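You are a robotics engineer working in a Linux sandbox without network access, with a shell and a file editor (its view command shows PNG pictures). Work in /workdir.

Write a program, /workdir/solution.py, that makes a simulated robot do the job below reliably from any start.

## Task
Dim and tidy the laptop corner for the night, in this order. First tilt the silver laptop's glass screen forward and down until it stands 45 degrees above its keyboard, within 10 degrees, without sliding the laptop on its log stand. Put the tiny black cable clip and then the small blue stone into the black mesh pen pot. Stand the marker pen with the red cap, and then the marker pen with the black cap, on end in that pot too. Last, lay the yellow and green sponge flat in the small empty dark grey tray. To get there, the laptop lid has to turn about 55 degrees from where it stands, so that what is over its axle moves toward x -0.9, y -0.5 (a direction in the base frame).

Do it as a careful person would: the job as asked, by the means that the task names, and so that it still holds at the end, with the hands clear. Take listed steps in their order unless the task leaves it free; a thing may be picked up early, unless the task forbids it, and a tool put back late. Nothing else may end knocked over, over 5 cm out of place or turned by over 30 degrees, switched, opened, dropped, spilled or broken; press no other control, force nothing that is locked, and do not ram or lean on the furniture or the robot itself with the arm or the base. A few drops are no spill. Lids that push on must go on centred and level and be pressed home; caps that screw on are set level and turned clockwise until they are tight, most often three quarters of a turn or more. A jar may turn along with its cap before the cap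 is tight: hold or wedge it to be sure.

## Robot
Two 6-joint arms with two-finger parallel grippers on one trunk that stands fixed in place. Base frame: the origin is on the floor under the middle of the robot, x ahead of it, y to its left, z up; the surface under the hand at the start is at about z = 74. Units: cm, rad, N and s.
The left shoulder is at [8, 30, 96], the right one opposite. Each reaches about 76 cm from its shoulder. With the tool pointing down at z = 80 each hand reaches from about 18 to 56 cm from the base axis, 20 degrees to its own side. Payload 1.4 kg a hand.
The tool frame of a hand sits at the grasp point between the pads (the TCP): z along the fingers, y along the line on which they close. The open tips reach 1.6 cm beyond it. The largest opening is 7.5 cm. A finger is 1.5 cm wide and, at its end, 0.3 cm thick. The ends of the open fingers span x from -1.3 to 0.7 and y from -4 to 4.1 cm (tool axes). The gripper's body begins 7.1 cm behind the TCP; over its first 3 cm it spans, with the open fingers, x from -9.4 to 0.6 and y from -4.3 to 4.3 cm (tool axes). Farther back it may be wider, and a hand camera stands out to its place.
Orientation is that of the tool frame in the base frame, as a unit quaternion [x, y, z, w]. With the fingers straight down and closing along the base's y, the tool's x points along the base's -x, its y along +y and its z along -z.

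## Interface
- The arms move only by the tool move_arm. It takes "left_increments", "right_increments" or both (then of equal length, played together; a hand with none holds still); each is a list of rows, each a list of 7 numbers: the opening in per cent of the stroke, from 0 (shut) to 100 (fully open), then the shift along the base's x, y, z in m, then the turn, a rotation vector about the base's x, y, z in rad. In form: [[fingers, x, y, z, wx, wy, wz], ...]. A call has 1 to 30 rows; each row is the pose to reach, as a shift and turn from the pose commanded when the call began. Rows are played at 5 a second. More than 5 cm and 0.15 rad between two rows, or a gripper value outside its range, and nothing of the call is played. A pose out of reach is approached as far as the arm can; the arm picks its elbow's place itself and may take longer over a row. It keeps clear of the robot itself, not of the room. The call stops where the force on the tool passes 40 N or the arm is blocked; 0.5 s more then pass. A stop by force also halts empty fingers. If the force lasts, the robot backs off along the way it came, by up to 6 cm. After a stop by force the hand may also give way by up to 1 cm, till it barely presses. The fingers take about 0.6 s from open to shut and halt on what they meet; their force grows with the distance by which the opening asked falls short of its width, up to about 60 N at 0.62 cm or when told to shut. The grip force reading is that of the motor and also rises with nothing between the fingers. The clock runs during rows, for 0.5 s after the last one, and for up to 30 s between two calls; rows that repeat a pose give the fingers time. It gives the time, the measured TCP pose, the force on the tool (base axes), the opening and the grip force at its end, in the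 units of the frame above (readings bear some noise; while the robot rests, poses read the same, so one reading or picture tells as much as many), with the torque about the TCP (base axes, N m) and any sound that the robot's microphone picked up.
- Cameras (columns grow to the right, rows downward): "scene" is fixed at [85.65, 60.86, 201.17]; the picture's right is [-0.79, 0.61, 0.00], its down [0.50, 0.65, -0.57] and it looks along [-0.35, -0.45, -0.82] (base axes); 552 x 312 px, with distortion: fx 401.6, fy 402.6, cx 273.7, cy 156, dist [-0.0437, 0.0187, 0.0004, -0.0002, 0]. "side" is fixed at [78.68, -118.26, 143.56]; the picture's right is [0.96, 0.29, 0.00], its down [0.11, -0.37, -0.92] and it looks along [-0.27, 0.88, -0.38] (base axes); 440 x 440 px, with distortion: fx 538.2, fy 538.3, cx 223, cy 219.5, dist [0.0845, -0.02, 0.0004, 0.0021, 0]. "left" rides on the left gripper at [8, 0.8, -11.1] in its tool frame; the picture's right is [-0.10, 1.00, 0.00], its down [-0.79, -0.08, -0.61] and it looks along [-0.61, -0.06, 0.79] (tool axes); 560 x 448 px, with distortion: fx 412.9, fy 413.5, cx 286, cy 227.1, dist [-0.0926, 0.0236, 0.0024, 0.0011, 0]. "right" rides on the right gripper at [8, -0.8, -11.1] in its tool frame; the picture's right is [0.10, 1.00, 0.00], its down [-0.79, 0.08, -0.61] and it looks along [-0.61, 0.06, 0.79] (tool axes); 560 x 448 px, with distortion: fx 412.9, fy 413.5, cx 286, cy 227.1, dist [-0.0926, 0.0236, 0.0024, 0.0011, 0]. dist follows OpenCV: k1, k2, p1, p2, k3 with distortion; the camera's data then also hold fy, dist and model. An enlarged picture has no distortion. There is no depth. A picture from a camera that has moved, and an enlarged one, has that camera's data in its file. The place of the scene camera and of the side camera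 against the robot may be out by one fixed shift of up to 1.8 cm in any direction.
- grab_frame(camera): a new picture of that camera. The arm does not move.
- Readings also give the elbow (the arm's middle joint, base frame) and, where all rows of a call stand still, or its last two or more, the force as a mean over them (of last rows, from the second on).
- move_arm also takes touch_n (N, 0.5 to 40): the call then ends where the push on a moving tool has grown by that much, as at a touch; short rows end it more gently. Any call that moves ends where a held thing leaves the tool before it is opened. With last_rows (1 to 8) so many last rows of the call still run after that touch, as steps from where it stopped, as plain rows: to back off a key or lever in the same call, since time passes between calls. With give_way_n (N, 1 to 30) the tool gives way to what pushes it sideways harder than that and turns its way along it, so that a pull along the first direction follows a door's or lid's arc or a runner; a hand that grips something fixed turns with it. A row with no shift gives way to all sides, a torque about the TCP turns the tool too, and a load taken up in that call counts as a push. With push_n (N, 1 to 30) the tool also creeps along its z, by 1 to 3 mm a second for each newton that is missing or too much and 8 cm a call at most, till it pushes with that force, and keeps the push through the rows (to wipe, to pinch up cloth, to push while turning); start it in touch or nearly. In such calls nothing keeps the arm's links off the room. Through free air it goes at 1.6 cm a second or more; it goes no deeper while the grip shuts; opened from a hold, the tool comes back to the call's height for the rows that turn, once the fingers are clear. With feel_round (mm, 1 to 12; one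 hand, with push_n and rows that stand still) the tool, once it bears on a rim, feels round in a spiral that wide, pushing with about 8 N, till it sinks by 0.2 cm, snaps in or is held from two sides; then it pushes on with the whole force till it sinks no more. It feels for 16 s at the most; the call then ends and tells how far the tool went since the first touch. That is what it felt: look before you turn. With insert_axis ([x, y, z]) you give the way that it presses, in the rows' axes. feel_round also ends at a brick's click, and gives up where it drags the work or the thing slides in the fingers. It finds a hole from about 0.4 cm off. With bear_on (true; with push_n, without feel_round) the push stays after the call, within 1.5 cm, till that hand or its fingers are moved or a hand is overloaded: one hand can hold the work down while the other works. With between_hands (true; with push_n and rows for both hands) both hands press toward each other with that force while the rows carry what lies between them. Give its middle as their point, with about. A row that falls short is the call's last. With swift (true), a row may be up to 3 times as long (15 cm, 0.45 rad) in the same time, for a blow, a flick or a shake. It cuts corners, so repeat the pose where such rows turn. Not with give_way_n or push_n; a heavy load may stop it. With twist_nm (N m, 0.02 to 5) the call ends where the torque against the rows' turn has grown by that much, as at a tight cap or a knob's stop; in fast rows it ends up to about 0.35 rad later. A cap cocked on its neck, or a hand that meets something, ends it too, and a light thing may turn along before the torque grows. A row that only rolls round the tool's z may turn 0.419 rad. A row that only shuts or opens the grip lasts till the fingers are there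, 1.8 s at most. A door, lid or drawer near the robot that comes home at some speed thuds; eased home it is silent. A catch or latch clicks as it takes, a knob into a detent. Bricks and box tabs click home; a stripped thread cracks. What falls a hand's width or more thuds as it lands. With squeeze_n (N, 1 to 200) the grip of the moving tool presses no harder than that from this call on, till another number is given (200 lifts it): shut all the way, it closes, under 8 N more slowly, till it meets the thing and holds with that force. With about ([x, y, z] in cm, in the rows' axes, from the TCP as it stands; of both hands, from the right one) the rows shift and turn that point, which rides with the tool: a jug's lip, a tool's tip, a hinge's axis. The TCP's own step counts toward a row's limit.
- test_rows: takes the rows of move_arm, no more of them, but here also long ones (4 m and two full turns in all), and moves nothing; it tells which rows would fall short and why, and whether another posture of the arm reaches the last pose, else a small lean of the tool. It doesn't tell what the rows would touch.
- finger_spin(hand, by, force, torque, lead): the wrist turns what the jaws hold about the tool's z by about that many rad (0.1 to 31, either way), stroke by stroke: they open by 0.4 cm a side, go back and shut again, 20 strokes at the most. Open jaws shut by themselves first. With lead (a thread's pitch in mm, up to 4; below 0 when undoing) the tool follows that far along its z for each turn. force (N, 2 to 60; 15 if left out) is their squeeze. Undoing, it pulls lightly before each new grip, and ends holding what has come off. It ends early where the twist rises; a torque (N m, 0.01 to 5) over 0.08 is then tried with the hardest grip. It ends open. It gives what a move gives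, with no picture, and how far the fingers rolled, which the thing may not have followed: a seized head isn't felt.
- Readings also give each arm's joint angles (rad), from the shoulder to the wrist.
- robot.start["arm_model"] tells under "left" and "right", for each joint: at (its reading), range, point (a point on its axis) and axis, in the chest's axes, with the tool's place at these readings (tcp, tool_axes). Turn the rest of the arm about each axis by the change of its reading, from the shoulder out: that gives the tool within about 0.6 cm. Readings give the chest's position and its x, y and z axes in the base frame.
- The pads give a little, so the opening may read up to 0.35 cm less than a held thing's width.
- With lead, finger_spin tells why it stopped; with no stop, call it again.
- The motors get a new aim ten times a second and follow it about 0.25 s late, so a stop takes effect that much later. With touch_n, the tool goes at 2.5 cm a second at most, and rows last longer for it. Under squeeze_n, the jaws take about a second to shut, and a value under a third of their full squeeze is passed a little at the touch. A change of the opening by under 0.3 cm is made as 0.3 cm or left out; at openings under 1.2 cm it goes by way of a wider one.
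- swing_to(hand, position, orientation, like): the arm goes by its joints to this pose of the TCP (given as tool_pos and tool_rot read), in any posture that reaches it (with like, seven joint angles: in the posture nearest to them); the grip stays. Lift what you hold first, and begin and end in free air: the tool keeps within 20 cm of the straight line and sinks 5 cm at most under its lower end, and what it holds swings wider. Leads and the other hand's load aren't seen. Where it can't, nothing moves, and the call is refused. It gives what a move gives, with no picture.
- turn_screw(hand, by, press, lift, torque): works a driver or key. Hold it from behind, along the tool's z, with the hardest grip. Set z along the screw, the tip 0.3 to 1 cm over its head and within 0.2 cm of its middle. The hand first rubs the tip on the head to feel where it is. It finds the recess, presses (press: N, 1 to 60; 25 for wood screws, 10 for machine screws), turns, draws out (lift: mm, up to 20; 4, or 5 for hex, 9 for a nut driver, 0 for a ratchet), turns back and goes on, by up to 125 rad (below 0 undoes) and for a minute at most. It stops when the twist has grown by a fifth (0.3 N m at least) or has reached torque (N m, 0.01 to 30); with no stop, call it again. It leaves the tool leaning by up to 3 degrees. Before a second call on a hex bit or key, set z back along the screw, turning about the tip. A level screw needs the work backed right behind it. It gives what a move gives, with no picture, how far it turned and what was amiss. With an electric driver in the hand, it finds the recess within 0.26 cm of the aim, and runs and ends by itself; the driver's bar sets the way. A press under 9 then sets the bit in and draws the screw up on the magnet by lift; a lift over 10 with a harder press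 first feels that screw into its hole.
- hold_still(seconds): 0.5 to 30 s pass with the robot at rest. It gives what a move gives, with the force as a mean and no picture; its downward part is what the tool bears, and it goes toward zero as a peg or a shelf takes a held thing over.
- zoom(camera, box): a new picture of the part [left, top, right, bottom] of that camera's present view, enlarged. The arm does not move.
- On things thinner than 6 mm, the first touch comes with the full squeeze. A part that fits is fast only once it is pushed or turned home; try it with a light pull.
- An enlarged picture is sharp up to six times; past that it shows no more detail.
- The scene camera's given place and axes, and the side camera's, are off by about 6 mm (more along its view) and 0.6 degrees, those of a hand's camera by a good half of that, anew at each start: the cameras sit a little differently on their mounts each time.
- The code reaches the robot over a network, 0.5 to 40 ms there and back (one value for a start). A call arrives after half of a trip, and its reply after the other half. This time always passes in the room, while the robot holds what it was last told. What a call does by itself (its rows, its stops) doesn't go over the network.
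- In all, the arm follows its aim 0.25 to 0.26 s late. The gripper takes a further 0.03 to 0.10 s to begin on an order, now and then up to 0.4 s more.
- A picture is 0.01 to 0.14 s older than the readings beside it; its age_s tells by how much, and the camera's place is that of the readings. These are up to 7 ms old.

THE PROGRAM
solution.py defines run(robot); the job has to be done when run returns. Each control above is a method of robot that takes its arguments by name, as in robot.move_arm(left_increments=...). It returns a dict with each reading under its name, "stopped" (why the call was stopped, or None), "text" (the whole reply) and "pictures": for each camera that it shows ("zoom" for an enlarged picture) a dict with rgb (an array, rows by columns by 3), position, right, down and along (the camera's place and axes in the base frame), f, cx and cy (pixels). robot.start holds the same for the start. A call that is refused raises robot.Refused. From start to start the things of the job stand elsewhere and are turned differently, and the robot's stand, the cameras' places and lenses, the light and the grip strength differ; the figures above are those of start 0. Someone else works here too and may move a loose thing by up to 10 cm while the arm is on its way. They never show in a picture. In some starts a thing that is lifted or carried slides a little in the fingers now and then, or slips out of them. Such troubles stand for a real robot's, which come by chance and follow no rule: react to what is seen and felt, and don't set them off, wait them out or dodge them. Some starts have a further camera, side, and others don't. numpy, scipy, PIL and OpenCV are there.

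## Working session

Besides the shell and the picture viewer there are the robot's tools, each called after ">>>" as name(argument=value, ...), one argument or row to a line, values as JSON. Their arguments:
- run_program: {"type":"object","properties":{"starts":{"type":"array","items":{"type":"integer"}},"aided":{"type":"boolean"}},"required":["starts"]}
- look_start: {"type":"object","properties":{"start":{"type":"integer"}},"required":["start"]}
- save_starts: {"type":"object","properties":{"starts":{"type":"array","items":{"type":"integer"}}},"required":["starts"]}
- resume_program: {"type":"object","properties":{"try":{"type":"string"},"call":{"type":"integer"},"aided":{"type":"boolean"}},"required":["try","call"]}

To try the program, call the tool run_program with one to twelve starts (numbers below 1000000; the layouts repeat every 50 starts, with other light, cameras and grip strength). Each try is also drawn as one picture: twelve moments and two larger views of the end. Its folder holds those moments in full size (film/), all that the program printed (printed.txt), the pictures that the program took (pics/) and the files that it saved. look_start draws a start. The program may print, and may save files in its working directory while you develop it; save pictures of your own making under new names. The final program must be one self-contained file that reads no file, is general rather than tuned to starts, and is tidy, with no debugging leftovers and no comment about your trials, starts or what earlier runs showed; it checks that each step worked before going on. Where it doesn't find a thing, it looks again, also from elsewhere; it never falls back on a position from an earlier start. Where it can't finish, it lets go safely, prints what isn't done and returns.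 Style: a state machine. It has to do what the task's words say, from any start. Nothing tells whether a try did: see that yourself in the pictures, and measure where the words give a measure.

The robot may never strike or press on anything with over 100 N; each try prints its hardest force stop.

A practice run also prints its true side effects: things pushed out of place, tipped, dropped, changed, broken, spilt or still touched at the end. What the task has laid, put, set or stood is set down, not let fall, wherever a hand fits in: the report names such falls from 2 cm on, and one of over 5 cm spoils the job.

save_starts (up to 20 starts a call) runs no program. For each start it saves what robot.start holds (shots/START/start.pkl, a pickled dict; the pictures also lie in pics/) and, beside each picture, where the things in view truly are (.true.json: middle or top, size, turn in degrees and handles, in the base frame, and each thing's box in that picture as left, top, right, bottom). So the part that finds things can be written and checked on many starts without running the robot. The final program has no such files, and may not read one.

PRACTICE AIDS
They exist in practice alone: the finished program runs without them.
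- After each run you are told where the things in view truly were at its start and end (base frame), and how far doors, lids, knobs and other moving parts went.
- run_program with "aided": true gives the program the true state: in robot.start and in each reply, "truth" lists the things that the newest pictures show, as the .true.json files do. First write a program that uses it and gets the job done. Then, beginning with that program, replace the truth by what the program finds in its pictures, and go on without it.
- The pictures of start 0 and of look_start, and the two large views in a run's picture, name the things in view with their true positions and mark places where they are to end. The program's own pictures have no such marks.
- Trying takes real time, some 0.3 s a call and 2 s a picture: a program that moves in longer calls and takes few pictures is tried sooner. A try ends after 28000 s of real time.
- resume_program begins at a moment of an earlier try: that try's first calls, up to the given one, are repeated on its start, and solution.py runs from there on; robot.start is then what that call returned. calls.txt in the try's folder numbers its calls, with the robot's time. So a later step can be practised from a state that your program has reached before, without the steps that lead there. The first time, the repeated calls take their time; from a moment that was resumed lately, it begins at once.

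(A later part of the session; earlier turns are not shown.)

```bash
cd /workdir; cat src/p6_job.py
```

```text
# -------------------------------------------------------------------------------------- job

def stance(x, y, z, heading, tilt):
    return shift(x, y, z) @ pointing(heading, tilt)


def down_to(pose, *heights):
    return [shift(z=height) @ pose for height in (*heights, 0)]


DESK_VIEWS = [stance(*values) for values in (
    (40, -28, 96, 0, 0.4), (40, -24, 100, 1.2, 0.4), (32, -44, 98, 0.8, -0.1), (26, -42, 95, 0.7, 0.3),
    (24, -30, 97, 0.2, 0), (22, -10, 98, 0.3, 0), (30, -22, 100, -0.7, 0.1), (32, -26, 100, -1.1, 0.3))]
FURTHER_DESK_VIEWS = [stance(*values) for values in (
    (46, -42, 96, -0.5, 0.2), (50, -30, 97, 0.3, 0.1), (46, -16, 98, 0.9, 0.1), (32, -8, 96, 1.0, 0.1),
    (26, -20, 94, 0.4, -0.3), (28, -44, 95, -0.8, -0.2))]
LID_VIEWS = {"right": [stance(28, -22, 106, 0.8, 1.1), stance(28, -10, 98, 0.9, 1.2), stance(32, -16, 98, 0.8, 1.2)],
             "left": [stance(32, 32, 98, 0, 1.0), stance(24, 26, 106, 0.4, 0.9), stance(32, 20, 98, 0.4, 1.1)]}
REST = {"right": stance(28, -36, 98, 0, 0.2), "left": stance(24, 48, 98, 0.7, 0.2)}

LID_GOAL, LID_TOLERANCE = 45 * DEG, 6 * DEG
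SQUEEZE = {CLIP: 15, STONE: 25, RED_MARKER: 25, BLACK_MARKER: 25, SPONGE: 2}
GRIP_WIDTH = {CLIP: (1.0, 3.0), STONE: (1.8, 3.8), RED_MARKER: (1.2, 2.3), BLACK_MARKER: (1.2, 2.3), SPONGE: (2.0, 7.0)}
STEPS = {LID: "tilt the laptop's screen to 45 degrees", CLIP: "put the cable clip into the pot",
         STONE: "put the blue stone into the pot", RED_MARKER: "stand the marker with the red cap in the pot",
         BLACK_MARKER: "stand the marker with the black cap in the pot", SPONGE: "lay the sponge in the tray"}
MOST_SETBACKS, MOST_STATES, MOST_PROBES = 8, 70, 4       # for each step
MOST_PUSH = 2.5                      # once the markers have pushed the pot so far, no more spots are tried
MOST_TIME = 1090.0


class State(Enum):
    SURVEY = auto()
    FIND_LID = auto()
    TILT_LID = auto()
    CHECK_LID = auto()
    SEARCH = auto()
    APPROACH = auto()
    GRASP = auto()
    AIM = auto()
    PUT_IN = auto()
    OFFER = auto()
    STAND = auto()
    LAY = auto()
    SET_DOWN = auto()
    CHECK_POT = auto()
    CHECK_TRAY = auto()
    RECOVER = auto()
    FINISH = auto()
    DONE = auto()


class Job:
    """The state machine. Each state is a method of the same name that returns the next state."""

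    def __init__(self, robot):
        self.robot = robot
        self.right, self.left = Arm(robot, "right"), Arm(robot, "left")
        self.scene = Scene([self.right, self.left])
        self.todo = list(STEPS)
        self.plan = None
        self.hold = None
        self.feet = {}                   # the end that each marker in the pot stands on
        self.lost = set()                # the things that have to be searched for
        self.sought = set()              # those that have been, in this step
        self.released = False            # whether the thing was last seen in or over its place ...
        self.gone = False                # ... and has since been looked for all over the desk in vain
        self.watching = None             # while the left hand looks at the pot, its first picture
        self.unpushed = None             # the pot as it stood before the first marker
        self.setbacks = self.states = self.blind_looks = 0

    def run(self):
        state = State.SURVEY
        while state is not State.DONE:
            self.states += 1
            try:
                state = getattr(self, state.name.lower())()
            except (Setback, self.robot.Refused) as trouble:
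                print(f"Setback in {state.name}: {trouble}")
                if isinstance(trouble, Cornered) and self.plan:
                    self.scene.failures.append(self.plan.pose)
                self.setbacks += 1
                state = State.DONE if state is State.FINISH else State.RECOVER
            for view in self.scene.views:
                view.maps.clear()
            spent = self.setbacks > MOST_SETBACKS or self.states > MOST_STATES or self.right.time > MOST_TIME
            if spent and state is not State.DONE:
                state = State.FINISH
        for kind in self.todo:
            print(f"Not done: {STEPS[kind]}.")

    # Helpers

    @property
    def kind(self):
        return self.todo[0]

    @property
    def target(self):
        return TRAY if self.kind is SPONGE else POT

    @property
    def load(self):
        return self.hold.parts() if self.hold else ()

    def step_done(self):
        print(f"Done: {STEPS[self.todo.pop(0)]}.")
        self.released = self.gone = False
        self.lost, self.sought = set(), set()
        self.setbacks = self.states = self.blind_looks = 0
        return State.APPROACH if self.todo else State.FINISH

    def lose(self, kind):
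        self.lost.add(kind)
        return Setback(f"the {kind.name} is not where it was")

    def room(self, arm, *ignore):
        return Room(self.scene, arm, self.hold if arm is self.right else None, ignore)

    def go(self, arm, pose, *ignore):
        goal = arm.solve(pose)
        if goal is None:
            raise Setback("a pose is out of reach")
        arm.follow(self.room(arm, *ignore).route(goal, max(arm.width, arm.opening)))

    def look(self, arm):
        picture = self.robot.grab_frame(camera=arm.side)["pictures"][arm.side]
        return View(arm, picture, self.load if arm is self.right else ())

    def tour(self, arm, poses):
        """Pictures from those of the poses that are clear, one after the other."""
        for pose in poses:
            if self.room(arm).gap([pose], arm.width) > 1.5:
                with suppress(Cornered):
                    self.go(arm, pose)
                    yield self.look(arm)

    def sight(self, kind):
        """Takes a picture, brings the scene up to date with it and returns a thing as it lies from the hand."""
        view = self.look(self.right)
        sighting = self.scene.observe(view, kind)
        if sighting:
            view.play[:] = 0
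            view.reset()
            fit(sighting, [view], NEARBY)
        return sighting

    def inspect(self, kind):
        """Two pictures of the pot or the tray from different sides."""
        arm = self.right
        if not self.hold:
            arm.opening = STROKE
        room = self.room(arm, kind if kind is TRAY else None)
        poses = viewpoints(room, self.scene.things[kind], max(arm.width, arm.opening), self.load)
        views = list(islice(self.tour(arm, poses), 2))
        if not views:
            raise Setback(f"the {kind.name} can't be looked at")
        return views

    def inspect_pot(self):
        """Two pictures of the pot, and what they show in it."""
        views, pot = self.inspect(POT), self.scene.things[POT].copy()
        if fit(pot, views, NEARBY) < 0.8 * SURE:
            if POT not in self.sought:
                raise self.lose(POT)
            pot = self.scene.things[POT]
        feet = {marker: foot for marker, foot in self.feet.items() if not self.hold or marker is not self.kind}
        return views, self.scene.look_into(pot, views, feet)

    def watch(self):
        """Takes the pot's place and the held marker's pose from the left hand's camera."""
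        arm, scene, tool = self.left, self.scene, self.right.tool()
        if not self.watching:
            poses = watchpoints(self.room(arm), tool, self.hold)
            if not poses:
                raise Setback("the left hand has no view of the pot")
            arm.opening = STROKE
            self.go(arm, poses[3 * self.blind_looks % len(poses)])
        view = self.look(arm)
        if not self.watching:
            self.watching = view
            scene.align(view)
        view.play = self.watching.play
        view.reset()
        for part in hand_parts(self.right.width):
            view.hide(apply(tool, part))
        pot = scene.things[POT].copy()
        quality = fit_rim(pot, [view], 3.0)
        print("pot", round(quality, 2), pot.state[:3] - scene.things[POT].state[:3], end=" ")
        hold = find_held(view, tool, self.hold)
        if hold is None or quality < 0.7 * SURE:
            self.blind_looks += 1
            raise Setback("the left camera does not show the marker over the pot")
        self.hold, scene.things[POT] = hold, pot

    def park(self):
        if self.watching:
            self.go(self.left, REST["left"])
            self.watching = None

    def along(self, way):
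        """The poses that take the held marker along a planned way."""
        middle = self.scene.things[POT].state[:3]
        return [standing_pose(self.hold, self.plan.heading, middle + foot, lean) for foot, lean in way]

    def let_go(self, opening, retreat):
        """Opens the fingers where they are and withdraws them by this vector."""
        self.right.grip(opening)
        self.hold = None
        self.right.slide(shift(*retreat) @ self.right.tool(), pace=1.5)

    def let_go_of_sponge(self):
        """A fingertip that rubs up the sponge's side catches in it. So the hand begins to rise, which makes
        it swerve a little, before the fingers open."""
        self.right.slide(shift(z=0.9) @ self.right.tool(), pace=0.5)
        self.let_go(STROKE, 2.8 * UP)

    # The lid

    def survey(self):
        self.left.opening = 0
        self.left.slide(placed(self.left.tool(), np.array([26, self.left.tool()[1, 3], 95])))
        self.scene.survey(list(self.tour(self.right, DESK_VIEWS)))
        return State.FIND_LID

    def find_lid(self):
        for arm in (self.right, self.left):
            arm.opening = 0
            sightings = (self.scene.find_lid(view) for view in self.tour(arm, LID_VIEWS[arm.side]))
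            if not list(islice(filter(None, sightings), 2)):
                raise Setback(f"the {arm.side} camera does not show the laptop's screen")
        return State.TILT_LID

    def tilt_lid(self):
        arm, lid = self.left, self.scene.things[LID]
        poses = plan_tilting(self.room(arm, LID), lid, LID_GOAL + DEG)
        if poses is None:
            raise Setback("the lid is out of reach")
        self.go(arm, poses[0])
        arm.slide(poses[0], within=0.7)
        if arm.lower(poses[1], within=0.7) > 1.5:
            raise Setback("the fingers did not get behind the lid")
        try:
            arm.follow([arm.solve(pose) for pose in poses[2:-1]], pace=1.0)
        finally:
            edge = apply(arm.tool(), HOOK) - lid.state[:3]
            self.scene.things[LID] = Thing(LID, np.r_[lid.state[:4], np.arctan2(edge[2], edge @ toward(lid.state[3]))])
        arm.slide(poses[-1])
        self.go(arm, REST["left"])
        return State.CHECK_LID

    def check_lid(self):
        angles = (self.scene.measure_lid(view) for view in self.tour(self.right, LID_VIEWS["right"][::-1]))
        angle = next(filter(None, angles), None)
        if angle is None:
            raise Setback("the laptop's screen does not show")
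        print(f"The screen stands at {angle / DEG:.0f} degrees.")
        if angle > LID_GOAL + LID_TOLERANCE:
            raise Setback("the lid is not yet far enough down")
        return self.step_done() if angle > LID_GOAL - 10 * DEG else State.FINISH

    # Taking a thing

    def search(self):
        """Looks over the desk, near the hand first, till it has found what is lost."""
        arm, scene, views = self.right, self.scene, []
        then = State.AIM if self.hold else State.CHECK_POT if self.released and POT in self.lost else State.APPROACH
        self.lost |= {POT, TRAY, self.kind if then is State.APPROACH else POT} - scene.things.keys()
        self.sought |= self.lost
        if not self.hold:
            arm.opening = STROKE
        hidden = hand_mask(arm, arm.opening, self.load)
        near = np.r_[ring(4, 6, DESK), ring(10, 12, DESK)] + arm.tool()[:3, 3] * [1, 1, 0]
        poses = sorted(DESK_VIEWS, key=lambda pose: -share_in_view(arm, pose, hidden, near))
        for view in self.tour(arm, poses + FURTHER_DESK_VIEWS):
            if scene.observe(view, POT):
                self.lost.discard(POT)
            views.append(view)
            if len(views) % 2 == 0:
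                self.lost = scene.renew(self.lost, views)
                if not self.lost:
                    return then
        if self.lost == {self.kind} and self.released and self.target is POT:
            self.gone = True
            return State.CHECK_POT
        self.setbacks += 3
        raise Setback("not to be found: " + ", ".join(kind.name for kind in self.lost))

    def approach(self):
        arm, kind = self.right, self.kind
        if not {kind, POT, TRAY} <= self.scene.things.keys():
            return State.SEARCH
        thing = self.scene.things[kind].copy()
        plan = self.plan = plan_grasp(self.scene, arm, thing)[0]
        if plan is None:
            self.lost.add(kind)
            raise Setback(f"there is no way to take the {kind.name}")
        arm.opening = plan.opening
        grip = invert(thing.pose) @ plan.pose
        for pose in (*viewpoints(self.room(arm, kind), thing, plan.opening, like=plan.pose)[:1], None):
            self.go(arm, shift(z=HOVER) @ plan.pose if pose is None else pose)
            sighting = self.sight(kind)
            if sighting is None:
                self.scene.failures.append(plan.pose)
                raise self.lose(kind)
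            if sighting.distance(thing) > 1.2:
                return State.APPROACH
            sighting.state[2] = thing.state[2]
            if kind is STONE:
                sighting.state[3] = thing.state[3]
            plan.pose = sighting.pose @ grip
        return State.GRASP

    def grasp(self):
        arm, plan, kind = self.right, self.plan, self.kind
        if arm.descend(down_to(plan.pose, 4.0, 2.2)) > 0.8:
            self.scene.failures.append(plan.pose)
            raise Setback(f"the fingers did not get round the {kind.name}")
        missed = invert(arm.tool()) @ plan.pose
        arm.grip(0, squeeze_n=SQUEEZE[kind])
        narrowest, widest = GRIP_WIDTH[kind]
        if not narrowest < arm.width < widest:
            arm.grip(plan.opening)
            raise Setback(f"the fingers missed the {kind.name}")
        self.hold = Hold(kind, missed @ plan.hold.pose, plan.hold.foot, arm.width)
        self.released = False
        del self.scene.things[kind]
        arm.slide(shift(z=HOVER) @ plan.pose, pace=1.5)
        return State.AIM

    # Placing it

    def aim(self):
        """Makes sure where the pot or the tray is and, for a marker, where there is room."""
        arm, target = self.right, self.scene.things[self.target]
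        plan = plan_placing(self.scene, arm, self.hold)
        if plan is None:
            return State.SET_DOWN
        if self.kind in MARKERS:
            self.inspect_pot()
            return State.OFFER
        like = plan.pose if self.kind is SPONGE else None
        poses = viewpoints(self.room(arm, self.target if like is not None else None), target, arm.width, self.load, like)
        for pose in poses[:3]:
            self.go(arm, pose)
            sighting = self.sight(self.target)
            if sighting:
                self.scene.things[self.target] = resting(self.target, sighting.pose)
                break
        else:
            if self.target not in self.sought:
                raise self.lose(self.target)
        return State.LAY if self.kind is SPONGE else State.PUT_IN

    def put_in(self):
        arm, pot = self.right, self.scene.things[POT].copy()
        plan = plan_placing(self.scene, arm, self.hold)
        if plan is None:
            return State.SET_DOWN
        above = (DESK + POT_HEIGHT + 3 - apply(plan.pose, (0, 0, TIP))[2]) * UP
        self.go(arm, shift(*above) @ plan.pose)
        self.released = True
        self.scene.stir()
        sighting = self.sight(POT)
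        if sighting is None and self.setbacks == 0 or sighting and sighting.distance(pot) > 1.5:
            raise Setback("the pot does not show under the hand")
        pose = shift(*((sighting or pot).state - pot.state)[:2]) @ plan.pose
        if arm.descend(down_to(pose, above[2] - 1.3, above[2] - 2.6), within=0.5) >= 1.0 or arm.width < self.hold.width - 0.6:
            self.scene.failures.append(pose)
            raise Setback(f"the {self.kind.name} did not get into the pot")
        self.let_go(plan.opening, above)
        arm.grip(0)
        if arm.width > 0.5:
            self.hold = replace(self.plan.hold, width=arm.width)
            raise Setback(f"the {self.kind.name} stayed in the fingers")
        return State.CHECK_POT

    def offer(self):
        """Holds the marker over the pot, till the left camera shows it there as planned."""
        plan = self.plan = plan_placing(self.scene, self.right, self.hold)
        if plan is None:
            return State.SET_DOWN
        planned = self.along(plan.way_in)[0]
        self.go(self.right, planned)
        self.released, self.feet[self.kind] = True, self.hold.foot
        self.watch()
        way = self.along(plan.way_in + plan.way_up)
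        clear = self.room(self.right).gap(way, plan.opening, landing=True) > 0
        return State.STAND if clear and np.linalg.norm(difference(planned, way[0])) < 1.2 else State.OFFER

    def stand(self):
        """Lowers the marker's foot to the floor. Where it meets the stone or the clip, other spots are tried."""
        arm, scene, plan = self.right, self.scene, self.plan
        way = self.along(plan.way_in)
        arm.slide(way[1])
        arm.descend(way[2:], within=0.9)
        short = (arm.tool() - way[-1])[2, 3]
        print("short", round(short, 2), "spot", plan.way_in[-1][0], "lean", plan.way_up[-1][1], "score", round(plan.score, 1))
        scene.stir()
        self.unpushed = self.unpushed or scene.things[POT].copy()
        may_probe = len(scene.blocked) < MOST_PROBES and scene.things[POT].distance(self.unpushed) < MOST_PUSH
        if short > 3.2 or short > 1.0 and may_probe:
            arm.slide(way[0], pace=2.0)
            if short > 3.2:
                scene.failures.append(plan.pose)
                raise Setback(f"the {self.kind.name} did not get into the pot")
            scene.blocked.append(plan.way_in[-1][0][:2])
            return State.AIM
        *inward, upright = (shift(z=short * (short > 1.0)) @ pose for pose in self.along(plan.way_up))
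        for pose in inward[bool(scene.standing):]:
            arm.slide(pose, within=0.4, pace=0.8)
        arm.lower(upright, within=0.4)
        ends = apply(arm.tool(), self.hold.ends())
        print("ends", (ends - scene.things[POT].state[:3]).ravel())
        retreat, room = (ends[1] - ends[0]) * 0.45, self.room(arm)
        roomy = (opening for opening in (6.0, 5.0, 4.2) if room.gap(down_to(arm.tool(), 3), opening, landing=True) > 0.8)
        scene.standing[self.kind] = np.linspace(*ends, 18) - scene.things[POT].state[:3]
        scene.blocked.clear()
        self.let_go(next(roomy, plan.opening), retreat)
        self.park()
        return State.CHECK_POT

    def lay(self):
        arm = self.right
        plan = plan_placing(self.scene, arm, self.hold)
        if plan is None:
            return State.SET_DOWN
        self.go(arm, shift(z=HOVER) @ plan.pose, TRAY)
        if arm.descend(down_to(plan.pose, 4.4, 3.0, 1.7), within=0.3) > 0.7:
            raise Setback("the sponge did not get into the tray")
        hold, seated = self.hold, arm.tool()
        self.let_go_of_sponge()
        sponge = search_tray([self.look(arm)], self.scene.things[TRAY])
        if sponge and sponge.state[2] > DESK + TRAY_FLOOR + 1.5:
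            arm.slide(seated, pace=1.5)
            self.hold = hold
            raise Setback("the sponge hangs on a finger")
        arm.slide(shift(z=HOVER) @ seated)
        return State.CHECK_TRAY

    def set_down(self):
        """Puts the held thing on a bare part of the desk, where it can be taken in a better way."""
        arm, hold = self.right, self.hold
        self.park()
        plans = plan_setting_down(self.room(arm), hold)
        if not plans:
            raise Setback("there is no bare place on the desk")
        rests = [(plan, resting(hold.kind, plan.pose @ hold.pose)) for plan in plans]
        handy = (rest for rest in rests if plan_grasp(self.scene, arm, rest[1])[1])
        plan, thing = next(handy, rests[0])
        self.go(arm, shift(z=HOVER) @ plan.pose)
        arm.descend(down_to(plan.pose, 3.5, 1.5), within=0.3)
        if hold.kind is SPONGE:
            self.let_go_of_sponge()
        else:
            self.let_go(plan.opening, HOVER * UP)
        self.scene.things[hold.kind] = thing
        return State.APPROACH

    # Checks

    def check_pot(self):
        kind, (views, shown) = self.kind, self.inspect_pot()
        for view in views:
            view.hide(apply(self.scene.things[POT].pose, POT.points))
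        if not (kind in shown and kind in MARKERS) and self.scene.find(kind, views):
            raise Setback(f"the {kind.name} lies beside the pot")
        return self.step_done() if kind in shown or self.gone else State.SEARCH

    def check_tray(self):
        views, tray = self.inspect(TRAY), self.scene.things[TRAY].copy()
        sponge = search_tray(views, tray)
        if sponge is None:
            raise Setback("the sponge does not show in the tray")
        bulk = apply(sponge.pose, LAID_SPONGES[-1].points)
        for view in views:
            view.hide(bulk)
        refine(tray, views, (12, 7, 4), NEARBY)
        corners = np.abs(apply(invert(tray.pose), bulk)[:, :2])
        print("sponge", corners.max(axis=0), tray.state - self.scene.things[TRAY].state)
        if abs(sponge.state[4]) < 0.1 and np.all(corners < np.array(TRAY_INSIDE) / 2 + 0.5):
            return self.step_done()
        self.scene.things[SPONGE] = Thing(SPONGE, (*sponge.state[:3], sponge.state[3] - np.pi / 2, 0), "not sponge")
        self.setbacks += 1
        return State.APPROACH

    # Setbacks and the end

    def recover(self):
        """Lifts the hands clear and takes stock."""
        for arm in (self.left, self.right):
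            room = self.room(arm)
            if room.clearance(arm.joints, arm.width) < AMPLE:
                arm.slide(arm.tool(room.raised(arm.joints, HOVER, arm.width)), pace=2.0)
        self.park()
        if self.kind is LID:
            if LID not in self.scene.things or self.scene.things[LID].state[4] > 80 * DEG:
                return State.FIND_LID
            self.go(self.left, REST["left"])
            return State.TILT_LID if self.scene.things[LID].state[4] > LID_GOAL + LID_TOLERANCE else State.CHECK_LID
        if self.hold:
            self.right.grip(0, squeeze_n=SQUEEZE[self.kind])
            if self.right.width < GRIP_WIDTH[self.kind][0]:
                self.hold = None
        if self.lost or not (self.hold or self.kind in self.scene.things):
            return State.SEARCH
        return State.AIM if self.hold else State.APPROACH

    def finish(self):
        if self.hold:
            self.set_down()
        for arm in (self.right, self.left):
            self.go(arm, REST[arm.side])
        return State.DONE


def run(robot):
    cv2.setNumThreads(1)
    Job(robot).run()
```

```bash
cd /workdir; cat src/p5_plans.py
```

```text
# ------------------------------------------------------------------------------------ plans

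CLUTTER_HEIGHT = 6.5                 # taken for whatever stands on the desk and is not known
AMPLE = 2.5                          # more clearance than this is no better
ARMS_APART = 2.5                     # the robot halts an arm this near to the other
HOVER = 6.0
HOOK = (FINGER_EDGE, 0, -1.5)        # the point of the fingers that draws the lid


@dataclass
class Hold:
    """A thing in the hand: its pose in tool axes and, for a marker, which end is its foot."""
    kind: Kind
    pose: np.ndarray
    foot: int = 0
    width: float = 0.0

    def __post_init__(self):
        """The fingers centre what they grip, and square it up if it is long."""
        inside = (0, 0, self.kind.size[2] / 2)
        middle, side = apply(self.pose, inside), self.pose[:3, 1]
        if self.kind in (*MARKERS, SPONGE):
            self.pose = turn(*np.cross(side, (0, np.sign(side[1]), 0))) @ self.pose
        self.pose = placed(self.pose, middle * [1, 0, 1], inside)

    def parts(self):
        return [apply(self.pose, part.points) for part in self.kind.parts]

    def ends(self):
        """A marker's foot and head in tool axes."""
        return apply(self.pose, [(end * MARKER_END, 0, MARKER_AXIS) for end in (self.foot, -self.foot)])

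    def spheres(self):
        length, width, height = self.kind.size
        radius = min(width, height) / 2
        xs = np.linspace(radius - length / 2, length / 2 - radius, int(length / radius) - 1)
        points = list(product(xs, {radius - width / 2, width / 2 - radius}, (height / 2,)))
        return np.c_[apply(self.pose, points), np.full(len(points), radius)]


def find_held(view, tool, hold):
    """The hold of a marker as the other hand's camera shows it, or None. It may have turned between the fingers."""
    grip = np.array([apply(invert(hold.pose), (0, 0, 0))[0], 0, MARKER_AXIS])
    kind = replace(hold.kind, parts=tuple(replace(part, points=part.points - grip) for part in hold.kind.parts))
    camera, view.camera = view.camera, invert(tool @ hold.pose @ shift(*grip)) @ view.camera
    leeway = np.array([0.7, 0.5, 0.7, 0.04, 0.1])
    fits = [refine(Thing(kind, (x, 0, 0, 0, pitch), "tone"), [view], (12, 7, 4), leeway)
            for x in (0, -0.9, 0.9) for pitch in np.arange(-7, 8) * 0.09]
    quality, best = max(((edge_match(marker, [view]) - np.abs(marker.state) @ (0.03, 0.03, 0.03, 0, 0.1), marker)
                         for marker in fits), key=lambda fit: fit[0])
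    view.camera = camera
    print("held", round(quality, 2), best.state)
    return replace(hold, pose=hold.pose @ shift(*grip) @ best.pose @ shift(*-grip)) if quality > 0.4 else None


def resting(kind, pose):
    return Thing(kind, (*pose[:2, 3], DESK, np.arctan2(pose[1, 0], pose[0, 0]), 0))


@dataclass
class Plan:
    """A pose for the tool, how good it is and how far the fingers are open there."""
    score: float
    pose: np.ndarray
    opening: float = 0.0
    hold: Hold = None
    heading: float = 0.0             # for a marker, the way in which the hand faces
    way_in: list = None              # its foot's places, from the pot's middle, with its directions there ...
    way_up: list = None              # ... and the same once the foot is down


def best_of(plans):
    return max(filter(None, plans), key=lambda plan: plan.score, default=None)


def outside(excess):
    """The signed distance from a box, given by how much a point exceeds it along each axis."""
    return np.linalg.norm(np.maximum(excess, 0), axis=-1) + np.minimum(excess.max(axis=-1), 0)


class Room:
    """Everything that an arm and its load have to keep clear of."""

    def __init__(self, scene, arm, hold=None, ignore=()):
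        self.arm, self.scene = arm, scene
        self.load = hold.spheres() if hold else np.zeros((0, 4))
        self.pot = scene.things.get(POT)
        boxes = [(shift(-5, 0, 76), (36, 100, 20))]
        for kind, thing in scene.things.items():
            if kind is LID:
                level = shift(*thing.state[:3]) @ turn(z=thing.state[3])
                boxes.append((level @ shift(10.5, 0, -5.2), (24.5, LID_WIDTH + 1, 11)))
                if kind not in ignore:
                    boxes.append((thing.pose @ shift(x=LID_LENGTH / 2), (LID_LENGTH + 0.5, LID_WIDTH + 0.5, 1.4)))
            elif kind is not POT and kind not in ignore:
                boxes.append((thing.pose @ shift(z=kind.size[2] / 2), kind.size))
        self.boxes = np.array([invert(pose)[:3] for pose, _ in boxes])
        self.halves = np.array([size for _, size in boxes]) / 2
        other = next(other for other in scene.arms if other is not arm)
        fingers = [(*apply(other.tool(), (x, y * other.width, z)), radius)
                   for x, z, radius in ((-0.5, 0, 1.8), (-2.5, -4, 3.3)) for y in (-0.5, 0.5)]
        markers = [(*point + self.pot.state[:3], MARKER_RADIUS) for points in scene.standing.values() for point in points]
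        self.spheres = np.r_[other.skin(other.joints, other.width)[-25:], fingers] + [0, 0, 0, ARMS_APART]
        self.spheres = np.vstack([self.spheres, *markers])

    def distances(self, points):
        """How far each point is from the nearest thing, the desk's top aside."""
        local = np.einsum("bij,pj->pbi", self.boxes[..., :3], points) + self.boxes[..., 3]
        distances = [outside(np.abs(local) - self.halves).min(axis=1),
                     outside(np.c_[self.scene.from_clutter(points), points[:, 2] - DESK - CLUTTER_HEIGHT]),
                     (np.linalg.norm(points[:, None] - self.spheres[:, :3], axis=2) - self.spheres[:, 3]).min(axis=1)]
        if self.pot:
            radius = np.linalg.norm(points[:, :2] - self.pot.state[:2], axis=1)
            wall = np.abs(radius - POT_RADIUS + POT_WALL / 2) - POT_WALL / 2
            distances.append(outside(np.c_[wall, points[:, 2] - DESK - POT_HEIGHT]))
        return np.min(distances, axis=0)

    def clearance(self, joints, width, landing=False):
        """The least gap round the arm and its load. On landing, load and fingertips may meet the desk."""
        skin = self.arm.skin(joints, width)
        hand = skin[:-7]
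        column = np.linalg.norm(hand[:, :2] - self.arm.base[:2], axis=1) - hand[:, 3] - 5.0
        if not landing:
            skin = np.r_[skin, np.c_[apply(self.arm.tool(joints), self.load[:, :3]), self.load[:, 3]]]
        above = skin[:, 2] - skin[:, 3] - DESK + (skin[:, 3] < 1.3) * (AMPLE if landing else 0)
        return min((self.distances(skin[:, :3]) - skin[:, 3]).min(), above.min(), column.min())

    def gap(self, poses, width, landing=False):
        """The least clearance in these poses, up to what is ample; below 0 if one is out of reach."""
        gap = AMPLE
        for pose in poses:
            joints = self.arm.solve(pose)
            if joints is None or gap < 0:
                return -99.0
            limit = np.minimum(joints - JOINT_LOW, JOINT_HIGH - joints).min()
            gap = min(gap, 30 * limit, max(0.35, 25 * (joints[2] - STRETCHED)), self.clearance(joints, width, landing))
        return gap

    def raised(self, joints, height, width):
        """The readings at which the hand has risen by up to a height, drawing back where that keeps it clearer."""
        arm, best = self.arm, (-np.inf, joints)
        for share, back in product((1, 0.5), (0, 4, 8)):
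            option = arm.solve(shift(*(height * share * UP - back * toward(joints[0]))) @ arm.tool(joints))
            if option is not None and option[2] > STRETCHED + 0.1:
                gaps = np.minimum([self.clearance(step, width) for step in np.linspace(joints, option, 6)[1:]], AMPLE)
                best = max(best, (gaps.min() + gaps.mean() + 2 * share - 0.1 * back, option), key=lambda rise: rise[0])
        return best[1]

    def route(self, goal, width):
        """A joint path to the goal that keeps clear of everything."""
        arm = self.arm

        def margin(path):
            steps = [arm.joints] + arm.subdivide(arm.joints, path, 2.5)
            gaps = np.array([self.clearance(joints, width) for joints in steps])
            count = np.arange(len(steps))
            needed = np.minimum(np.minimum(gaps[0] + 0.5 * count, gaps[-1] + 0.5 * count[::-1]), AMPLE + 1)
            return (gaps - needed).min() + 0.4

        hubs = [arm.solve(placed(pointing(0, tilt), arm.base + (x, 0, 4))) for x, tilt in ((28, 0.3), (32, 0.9))]
        paths = chain([[goal]], ([self.raised(arm.joints, height, width), *hub, self.raised(goal, height, width), goal]
                                 for hub in ([], hubs[:1], hubs[1:]) for height in (4, 9, 15)))
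        best = (-np.inf, None)
        for path in paths:
            best = max(best, (margin(path), path), key=lambda option: option[0])
            if best[0] >= 0:
                break
        if best[0] < -2.0:
            raise Cornered("there is no clear way")
        return best[1]

    def distrust(self, pose):
        """What a pose loses by being like those that have failed."""
        steps = [difference(pose, failed) for failed in self.scene.failures]
        return sum(2 * np.exp(-np.linalg.norm(step[:3]) / 2 - np.linalg.norm(step[3:]) / 0.3) for step in steps)

    def bearing(self, point):
        return np.arctan2(*(point[:2] - self.arm.base[:2])[::-1])


def share_in_view(arm, pose, hidden, points):
    """The share of these points that the camera would show in a pose of the tool."""
    return np.mean(sample(hidden, project(arm.lens, pose @ arm.camera_mount(), points), outside=1) == 0)


def viewpoints(room, thing, width, load=(), like=None):
    """Poses from which the hand's camera sees a thing well, the best first; if possible, turned like a given one."""
    arm, corners = room.arm, apply(thing.pose, thing.kind.points)
    hidden, mount, middle = hand_mask(arm, width, load), arm.camera_mount(), corners.mean(axis=0)
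    marks = np.r_[corners, (corners + np.roll(corners, 4, axis=0)) / 2]
    turns = [(pointing(room.bearing(middle) + turned, tilt), 2 + abs(turned))
             for turned in (0, -0.5, 0.5, -1.0, 1.0) for tilt in (-0.15, 0.05, 0.25, 0.45)]
    plans = []
    for (pose, cost), distance, pixel in product(turns + ([] if like is None else [(like, 0)]), (23, 28, 34, 41),
                                                 ((286, 100), (286, 135), (130, 120), (440, 120))):
        ray = np.linalg.solve(arm.lens, (*pixel, 1))
        pose = placed(pose, middle, apply(mount, distance * ray / np.linalg.norm(ray)))
        shown = share_in_view(arm, pose, hidden, marks)
        if shown < 0.6 or room.gap([pose], width) < AMPLE:
            continue
        sight = np.linspace(middle, apply(pose, mount[:3, 3]), 12)[1:7]
        blocked = thing.kind is not POT and room.distances(sight + [0, 0, 1.5]).min() < 1.5
        plans.append(Plan(20 * shown - 0.1 * distance - cost - abs(pixel[0] - 286) / 200 - 5 * blocked, pose))
    poses = []
    for plan in sorted(plans, key=lambda plan: -plan.score):
        if all(np.linalg.norm((plan.pose @ mount - pose @ mount)[:2, 3]) > 11 for pose in poses):
            poses.append(plan.pose)
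    return poses


def watchpoints(room, tool, hold):
    """Poses from which a hand's camera sees, from the side, the other hand hold a marker over the pot."""
    arm, pot = room.arm, room.pot
    points = np.r_[pot.state[:3] + ring(5, 8, POT_HEIGHT), pot.state[:3] + ring(4, 4), np.linspace(*apply(tool, hold.ends()), 6)]
    hidden, mount = hand_mask(arm, STROKE), arm.camera_mount()
    middle, plans = pot.state[:3] + (POT_HEIGHT + 2) * UP, []
    for heading, tilt, distance, row in product(
            np.arange(-1.6, -0.1, 0.2), (0.2, 0.35, 0.5, 0.65, 0.8), (27, 32, 38, 45, 53), (150, 190)):
        ray = np.linalg.solve(arm.lens, (286, row, 1))
        pose = placed(pointing(heading, tilt), middle, apply(mount, distance * ray / np.linalg.norm(ray)))
        shown = share_in_view(arm, pose, hidden, points)
        gap = room.gap([pose, shift(z=3) @ pose, shift(y=-2) @ pose], STROKE) if shown > 0.85 else 0
        if gap < 1.2:
            continue
        eye = apply(pose, mount[:3, 3])
        blocked = np.mean((room.distances(np.linspace(points[:-1], eye, 16)[4:].reshape(-1, 3)) < 1).reshape(12, -1).any(axis=0))
        sight = (middle - eye) / distance
        sideways = abs(sight @ tool[:3, 1]) / np.linalg.norm(sight[:2])
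        plans.append(Plan(10 * (shown - blocked) + 5 * sideways + 2 * gap - 0.07 * distance - 4 * abs(sight[2] + 0.6), pose))
    return [plan.pose for plan in sorted(plans, key=lambda plan: -plan.score)]


def pinch(spot, heading, tilt, lean, tip_height, opening):
    """The pose whose fingers close on a spot, with their lowest corner this high above the desk."""
    pose = turn(z=heading) @ turn(x=lean) @ pointing(0, tilt)
    tips = DESK + tip_height + FINGER_EDGE * abs(np.sin(tilt)) + opening / 2 * abs(np.sin(lean))
    return placed(pose, spot, (0, 0, TIP - (spot[2] - tips) / -pose[2, 2]))


def grasps(room, thing):
    """The ways to take a thing from the desk."""
    kind, yaw = thing.kind, thing.state[3]
    if kind in MARKERS:
        ways = [((end * (MARKER_END - 1.9), 0, MARKER_AXIS), yaw + (end < 0) * np.pi, -end, 0.2 * (end < 0))
                for end in (1, -1)]
        ways += [((0, 0, MARKER_AXIS), yaw + turned, 0, 0) for turned in (0, np.pi)]
        tip_height, openings = 0.1, (4.6, 3.5)
    elif kind is SPONGE:
        ways = [((x, 0, 2.3), yaw + turned, 0, 0.3 * abs(x)) for x in (0, -2, 2) for turned in (0, np.pi)]
        tip_height, openings = 1.6, (STROKE,)
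    elif kind is STONE:
        ways = [((0, 0, 1.2), yaw + turned, 0, 0.8 * abs(np.sin(turned))) for turned in np.arange(12) * np.pi / 6]
        tip_height, openings = 0.3, (5.6, 4.8)
    else:
        ways = [((0, 0, 0.7), yaw + turned, 0, 0.5 * abs(np.sin(turned))) for turned in np.arange(4) * np.pi / 2]
        tip_height, openings = 0.15, (4.6, 3.8)
    plans = []
    for (spot, heading, foot, cost), tilt, lean, opening in product(
            ways, (-0.42, -0.28, -0.14, 0, 0.14, 0.28, 0.42, 0.6), (0,) if kind is SPONGE else (0, -0.2, 0.2), openings):
        pose = pinch(apply(thing.pose, spot), heading, tilt, lean, thing.state[2] - DESK + tip_height, opening)
        gap = room.gap([pose, shift(z=HOVER) @ pose], opening, landing=True)
        if gap > 0:
            cost += 0.3 * (openings[0] - opening) + 5 * abs(lean) + (0 if kind in MARKERS else 1.5 * abs(tilt))
            cost += 0.2 * abs(wrapped(heading - room.bearing(thing.state)))
            cost += room.distrust(pose)
            plans.append(Plan(gap - cost, pose, opening, Hold(kind, invert(pose) @ thing.pose, foot, kind.size[1])))
    return sorted(plans, key=lambda plan: -plan.score)


def plan_lowering(room, hold):
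    """The pose that holds a small thing as deep in the pot as the fingers can go and open. The far side
    is best: it leaves the near side of the floor to the markers."""
    rim, opening = np.r_[room.pot.state[:2], DESK + POT_HEIGHT], hold.width + 0.7
    options = product((0, -0.3, 0.3), (0.25, 0.4, 0.55, 0.7, 0.85), np.arange(0.5, 4.1, 0.5), (0, 0.6, 1.2, 1.8))
    best = None
    for score, turned, tilt, depth, far in sorted(((o[2] + 1.3 * o[3] - abs(o[0]), *o) for o in options), reverse=True):
        if best and best.score > score + 8:
            break
        heading = room.bearing(rim) + turned
        pose = placed(pointing(heading, tilt), rim - depth * UP + far * toward(heading), (0, 0, TIP))
        gap = room.gap([pose, shift(z=depth + 3) @ pose], opening)
        if gap > 0.3:
            best = best_of((best, Plan(score + 10 * min(gap, 0.8) - room.distrust(pose), pose, opening)))
    return best


def floor_room(scene, spots):
    """How much room a marker's foot has at these spots of the pot's floor."""
    taken = [(*spot, 1.75 if kind is STONE else 1.3) for kind, spot in scene.lying.items()]
    taken += [(*points[0, :2], MARKER_RADIUS - 0.1) for points in scene.standing.values()]
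    taken = np.array(taken + [(*spot, 0.6) for spot in scene.blocked] + [(99, 99, 0)])
    return (np.linalg.norm(spots[:, None, :2] - taken[:, :2], axis=2) - taken[:, 2]).min(axis=1) - MARKER_RADIUS


def landings(scene, bearing):
    """Spots by the pot's wall at which a marker's foot may come down, with their scores. The first
    marker leaves a good spot to the second, if it can a nearer one."""
    spots = ring(2.8, 24, POT_FLOOR)
    free = floor_room(scene, spots)
    scores = 4 * np.tanh(1.2 * free + 0.25)
    if not scene.standing:
        left = np.minimum(free, np.linalg.norm(spots[:, None] - spots, axis=2) - 2.4)
        second = (2.5 * np.tanh(1.2 * left + 0.25) - 0.15 * spots @ toward(bearing)).max(axis=1)
        scores += second - second.max()
    return zip(spots, scores)


def beside_marker(scene, way):
    """What a marker's way scores by keeping clear of one that stands in the pot. A nudge does little harm."""
    swept = np.array([foot + np.linspace(0, 1.4, 12)[:, None] * lean for foot, lean in way]).reshape(-1, 1, 3)
    gaps = [np.linalg.norm(swept - other, axis=-1).min() - 2 * MARKER_RADIUS for other in scene.standing.values()]
    return min(gaps + [1.0]) + 2 * min(gaps + [0.0])


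def ways_in(scene, spot):
    """The ways, with their scores, on which a marker's foot goes from over the rim to a spot of the floor."""
    heights = (5.4, 4.2, 2.4, 0.6, -1.3) if scene.standing else (3.0, 1.8, 0.6, -1.3)
    for entry, share in product(np.r_[ring(2.1, 12, POT_HEIGHT), ring(1.1, 6, POT_HEIGHT)], (0.5, 0.8)):
        gate, lean = entry * [share, share, 1], entry - spot
        places = [gate + height * UP for height in heights] + [(entry + spot) / 2 + 1.2 * UP]
        way = [(place, lean) for place in places + [spot + height * UP for height in (3.2, 1.3, 0)]]
        past = min([np.linalg.norm((gate - other[-1])[:2]) - 2.9 for other in scene.standing.values()] + [0])
        if np.linalg.norm(lean[:2]) < 3.6:
            cost = 2 * np.linalg.norm(gate[:2]) * (share - 0.5) + 0.4 * np.linalg.norm((entry - 0.4 * spot)[:2])
            yield beside_marker(scene, way[3:]) + 3 * past - cost, way


def ways_up(scene, spot, bearing):
    """The ways, with their scores, on which a marker's foot slides inward from a spot and its head goes toward
    the rim, where it comes to rest. The first marker sweeps the middle of the floor clear on its way."""
    for inward, turned in product((0.42, 0.65, 0.8), (0, 0.6, -0.6, 1.2, -1.2, 2.0, -2.0, np.pi)):
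        foot, rest = spot * [inward, inward, 1], apply(turn(z=turned), spot * [0.82, 0.82, 0]) + POT_HEIGHT * UP
        swept, lean = foot if scene.standing else spot * [0.12, 0.12, 1], rest - foot
        way = [(swept + 0.4 * UP, lean), (foot + 0.4 * UP, lean), (foot, lean)]
        crowded = -min(floor_room(scene, foot[None])[0] + 0.3, 0) if scene.standing else -0.3 * rest @ toward(bearing)
        yield beside_marker(scene, way) - 0.8 * np.linalg.norm(lean[:2]) - 4 * inward - crowded, way


def standing_pose(hold, heading, foot, lean):
    """The pose that holds a marker with its foot at a place and its head in a direction from there."""
    ends = hold.ends()
    axis = (ends[1] - ends[0]) / (2 * MARKER_END)
    pose = pointing(heading, np.arctan2(-axis[0], -axis[2]))
    return placed(turn(*np.cross(pose[:3, :3] @ axis, lean / np.linalg.norm(lean))) @ pose, foot, ends[0])


def plan_standing(scene, room, hold):
    """The way on which a marker goes to a free spot of the pot's floor and is set upright there."""
    middle, opening = room.pot.state[:3], hold.width + 1.6
    bearing = room.bearing(middle)

    def first_clear(ways, heading, steps):
        for score, way in ways:
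            poses = (standing_pose(hold, heading, middle + way[step][0], way[step][1]) for step in steps)
            gap = room.gap(poses, opening, landing=True)
            if gap > 0.25:
                return score + 2 * min(gap, 1.0), way
        return -np.inf, None

    options = []
    for spot, score in landings(scene, bearing):
        inward, upward = (sorted(ways, key=lambda way: -way[0])[:10]
                          for ways in (ways_in(scene, spot), ways_up(scene, spot, bearing)))
        options += [(score - 0.5 * abs(turned), inward, upward, bearing + turned) for turned in (0, -0.35, 0.35, -0.7, 0.7)]
    best = None
    for score, inward, upward, heading in sorted(options, key=lambda o: -(o[0] + o[1][0][0] + o[2][0][0]))[:60]:
        if best and best.score > score + inward[0][0] + upward[0][0] + 3.2:
            break
        up_score, way_up = first_clear(upward, heading, (-1, 0))
        in_score, way_in = first_clear(inward if way_up else (), heading, (-1, 0, -5, -3))
        if way_in:
            pose = standing_pose(hold, heading, middle + way_in[-1][0], way_in[-1][1])
            score += in_score + up_score - room.distrust(pose)
            best = best_of((best, Plan(score, pose, opening, None, heading, way_in, way_up)))
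    return best


def plan_laying(room, hold, tray):
    """The pose that lays the sponge in the tray. Where the arm must lean to reach it, the near edge lands first."""
    near = np.sign(apply(invert(tray.pose), room.arm.base)[1])
    edge = near * SPONGE.size[1] / 2
    plans = []
    for turned, lean, along in product((0, np.pi), (0, 0.1, 0.2, 0.3, 0.4), (0, -0.7, 0.7)):
        rest = shift(along, edge - 0.6 * near * lean, TRAY_FLOOR) @ turn(x=-near * lean) @ shift(y=-edge) @ turn(z=turned)
        pose = tray.pose @ rest @ invert(hold.pose)
        gap = room.gap([pose, shift(z=HOVER) @ pose], STROKE, landing=True)
        if gap > 0.3:
            plans.append(Plan(min(gap, 1.5) - 6 * lean - 0.7 * abs(along) - room.distrust(pose), pose, STROKE))
    return best_of(plans)


def plan_placing(scene, arm, hold):
    """The pose that takes a held thing to where it belongs, or None."""
    if hold.kind is SPONGE:
        return plan_laying(Room(scene, arm, hold, (SPONGE, TRAY)), hold, scene.things[TRAY])
    room = Room(scene, arm, hold, (hold.kind,))
    if hold.kind in MARKERS:
        return plan_standing(scene, room, hold) if hold.foot else None
    return plan_lowering(room, hold)


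def plan_grasp(scene, arm, thing):
    """The best way to take a thing, and whether the thing can then be placed without taking it anew."""
    in_tray = scene.things[TRAY].covers(thing.state[:3], 0)
    options = grasps(Room(scene, arm, ignore=(thing.kind, TRAY if in_tray else None)), thing)
    if thing.kind in (CLIP, STONE) or not options:
        return next(iter(options), None), True
    firsts = {}
    for option in options:
        firsts.setdefault(tuple(np.round(option.hold.pose[[0, 0, 2], [3, 0, 0]] * [0.5, 1, 10])), option)
    pairs = ((option, plan_placing(scene, arm, option.hold)) for option in firsts.values())
    direct = best_of(islice((replace(option, score=option.score + placing.score) for option, placing in pairs if placing), 5))
    return (direct, True) if direct else (options[0], False)


def plan_setting_down(room, hold, count=12):
    """Poses that put a held thing back on a bare part of the desk, lying as it lay before."""
    plans = []
    for x, y, yaw in product(np.arange(29, 48, 3), np.arange(-45, -10, 3), np.arange(8) * np.pi / 4):
        rest = shift(x, y, DESK + 0.1) @ turn(z=yaw)
        pose = rest @ invert(hold.pose)
        spheres = hold.spheres()
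        free = (room.distances(apply(pose, spheres[:, :3])) - spheres[:, 3]).min()
        if free > 1.5:
            plans.append(Plan(min(free, 4.0) - 0.05 * np.hypot(x - 36, y + 28), pose, hold.width + 1.6))
    plans.sort(key=lambda plan: -plan.score)
    reachable = (plan for plan in plans if room.gap([plan.pose, shift(z=HOVER) @ plan.pose], plan.opening, True) > 1)
    return list(islice(reachable, count))


def plan_tilting(room, lid, angle):
    """Poses in which a finger's straight edge hooks over the lid's top edge and draws it to an angle."""
    plans = []
    for along, turned, tilt in product((0, -5), (0, -0.15, -0.3), np.arange(0.5, 1.2, 0.1)):
        poses = []
        for share in np.linspace(0, 1, 14):
            now = (lid.state[4] + 3 * DEG) * (1 - share) + angle * share
            edge = apply(thing_pose(np.r_[lid.state[:4], now]), (LID_LENGTH, along, 0.3))
            pose = pointing(lid.state[3] + np.pi + turned, tilt * (1 - share) + 0.8 * share)
            poses.append(placed(pose, edge, HOOK))
        poses = [shift(z=4.5) @ poses[0], *poses, shift(z=5) @ poses[-1]]
        if room.gap(poses, 0) >= AMPLE:
            plans.append((tilt + 0.02 * abs(along) + 0.3 * abs(turned), poses))
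    return min(plans, key=lambda plan: plan[0], default=(0, None))[1]
```

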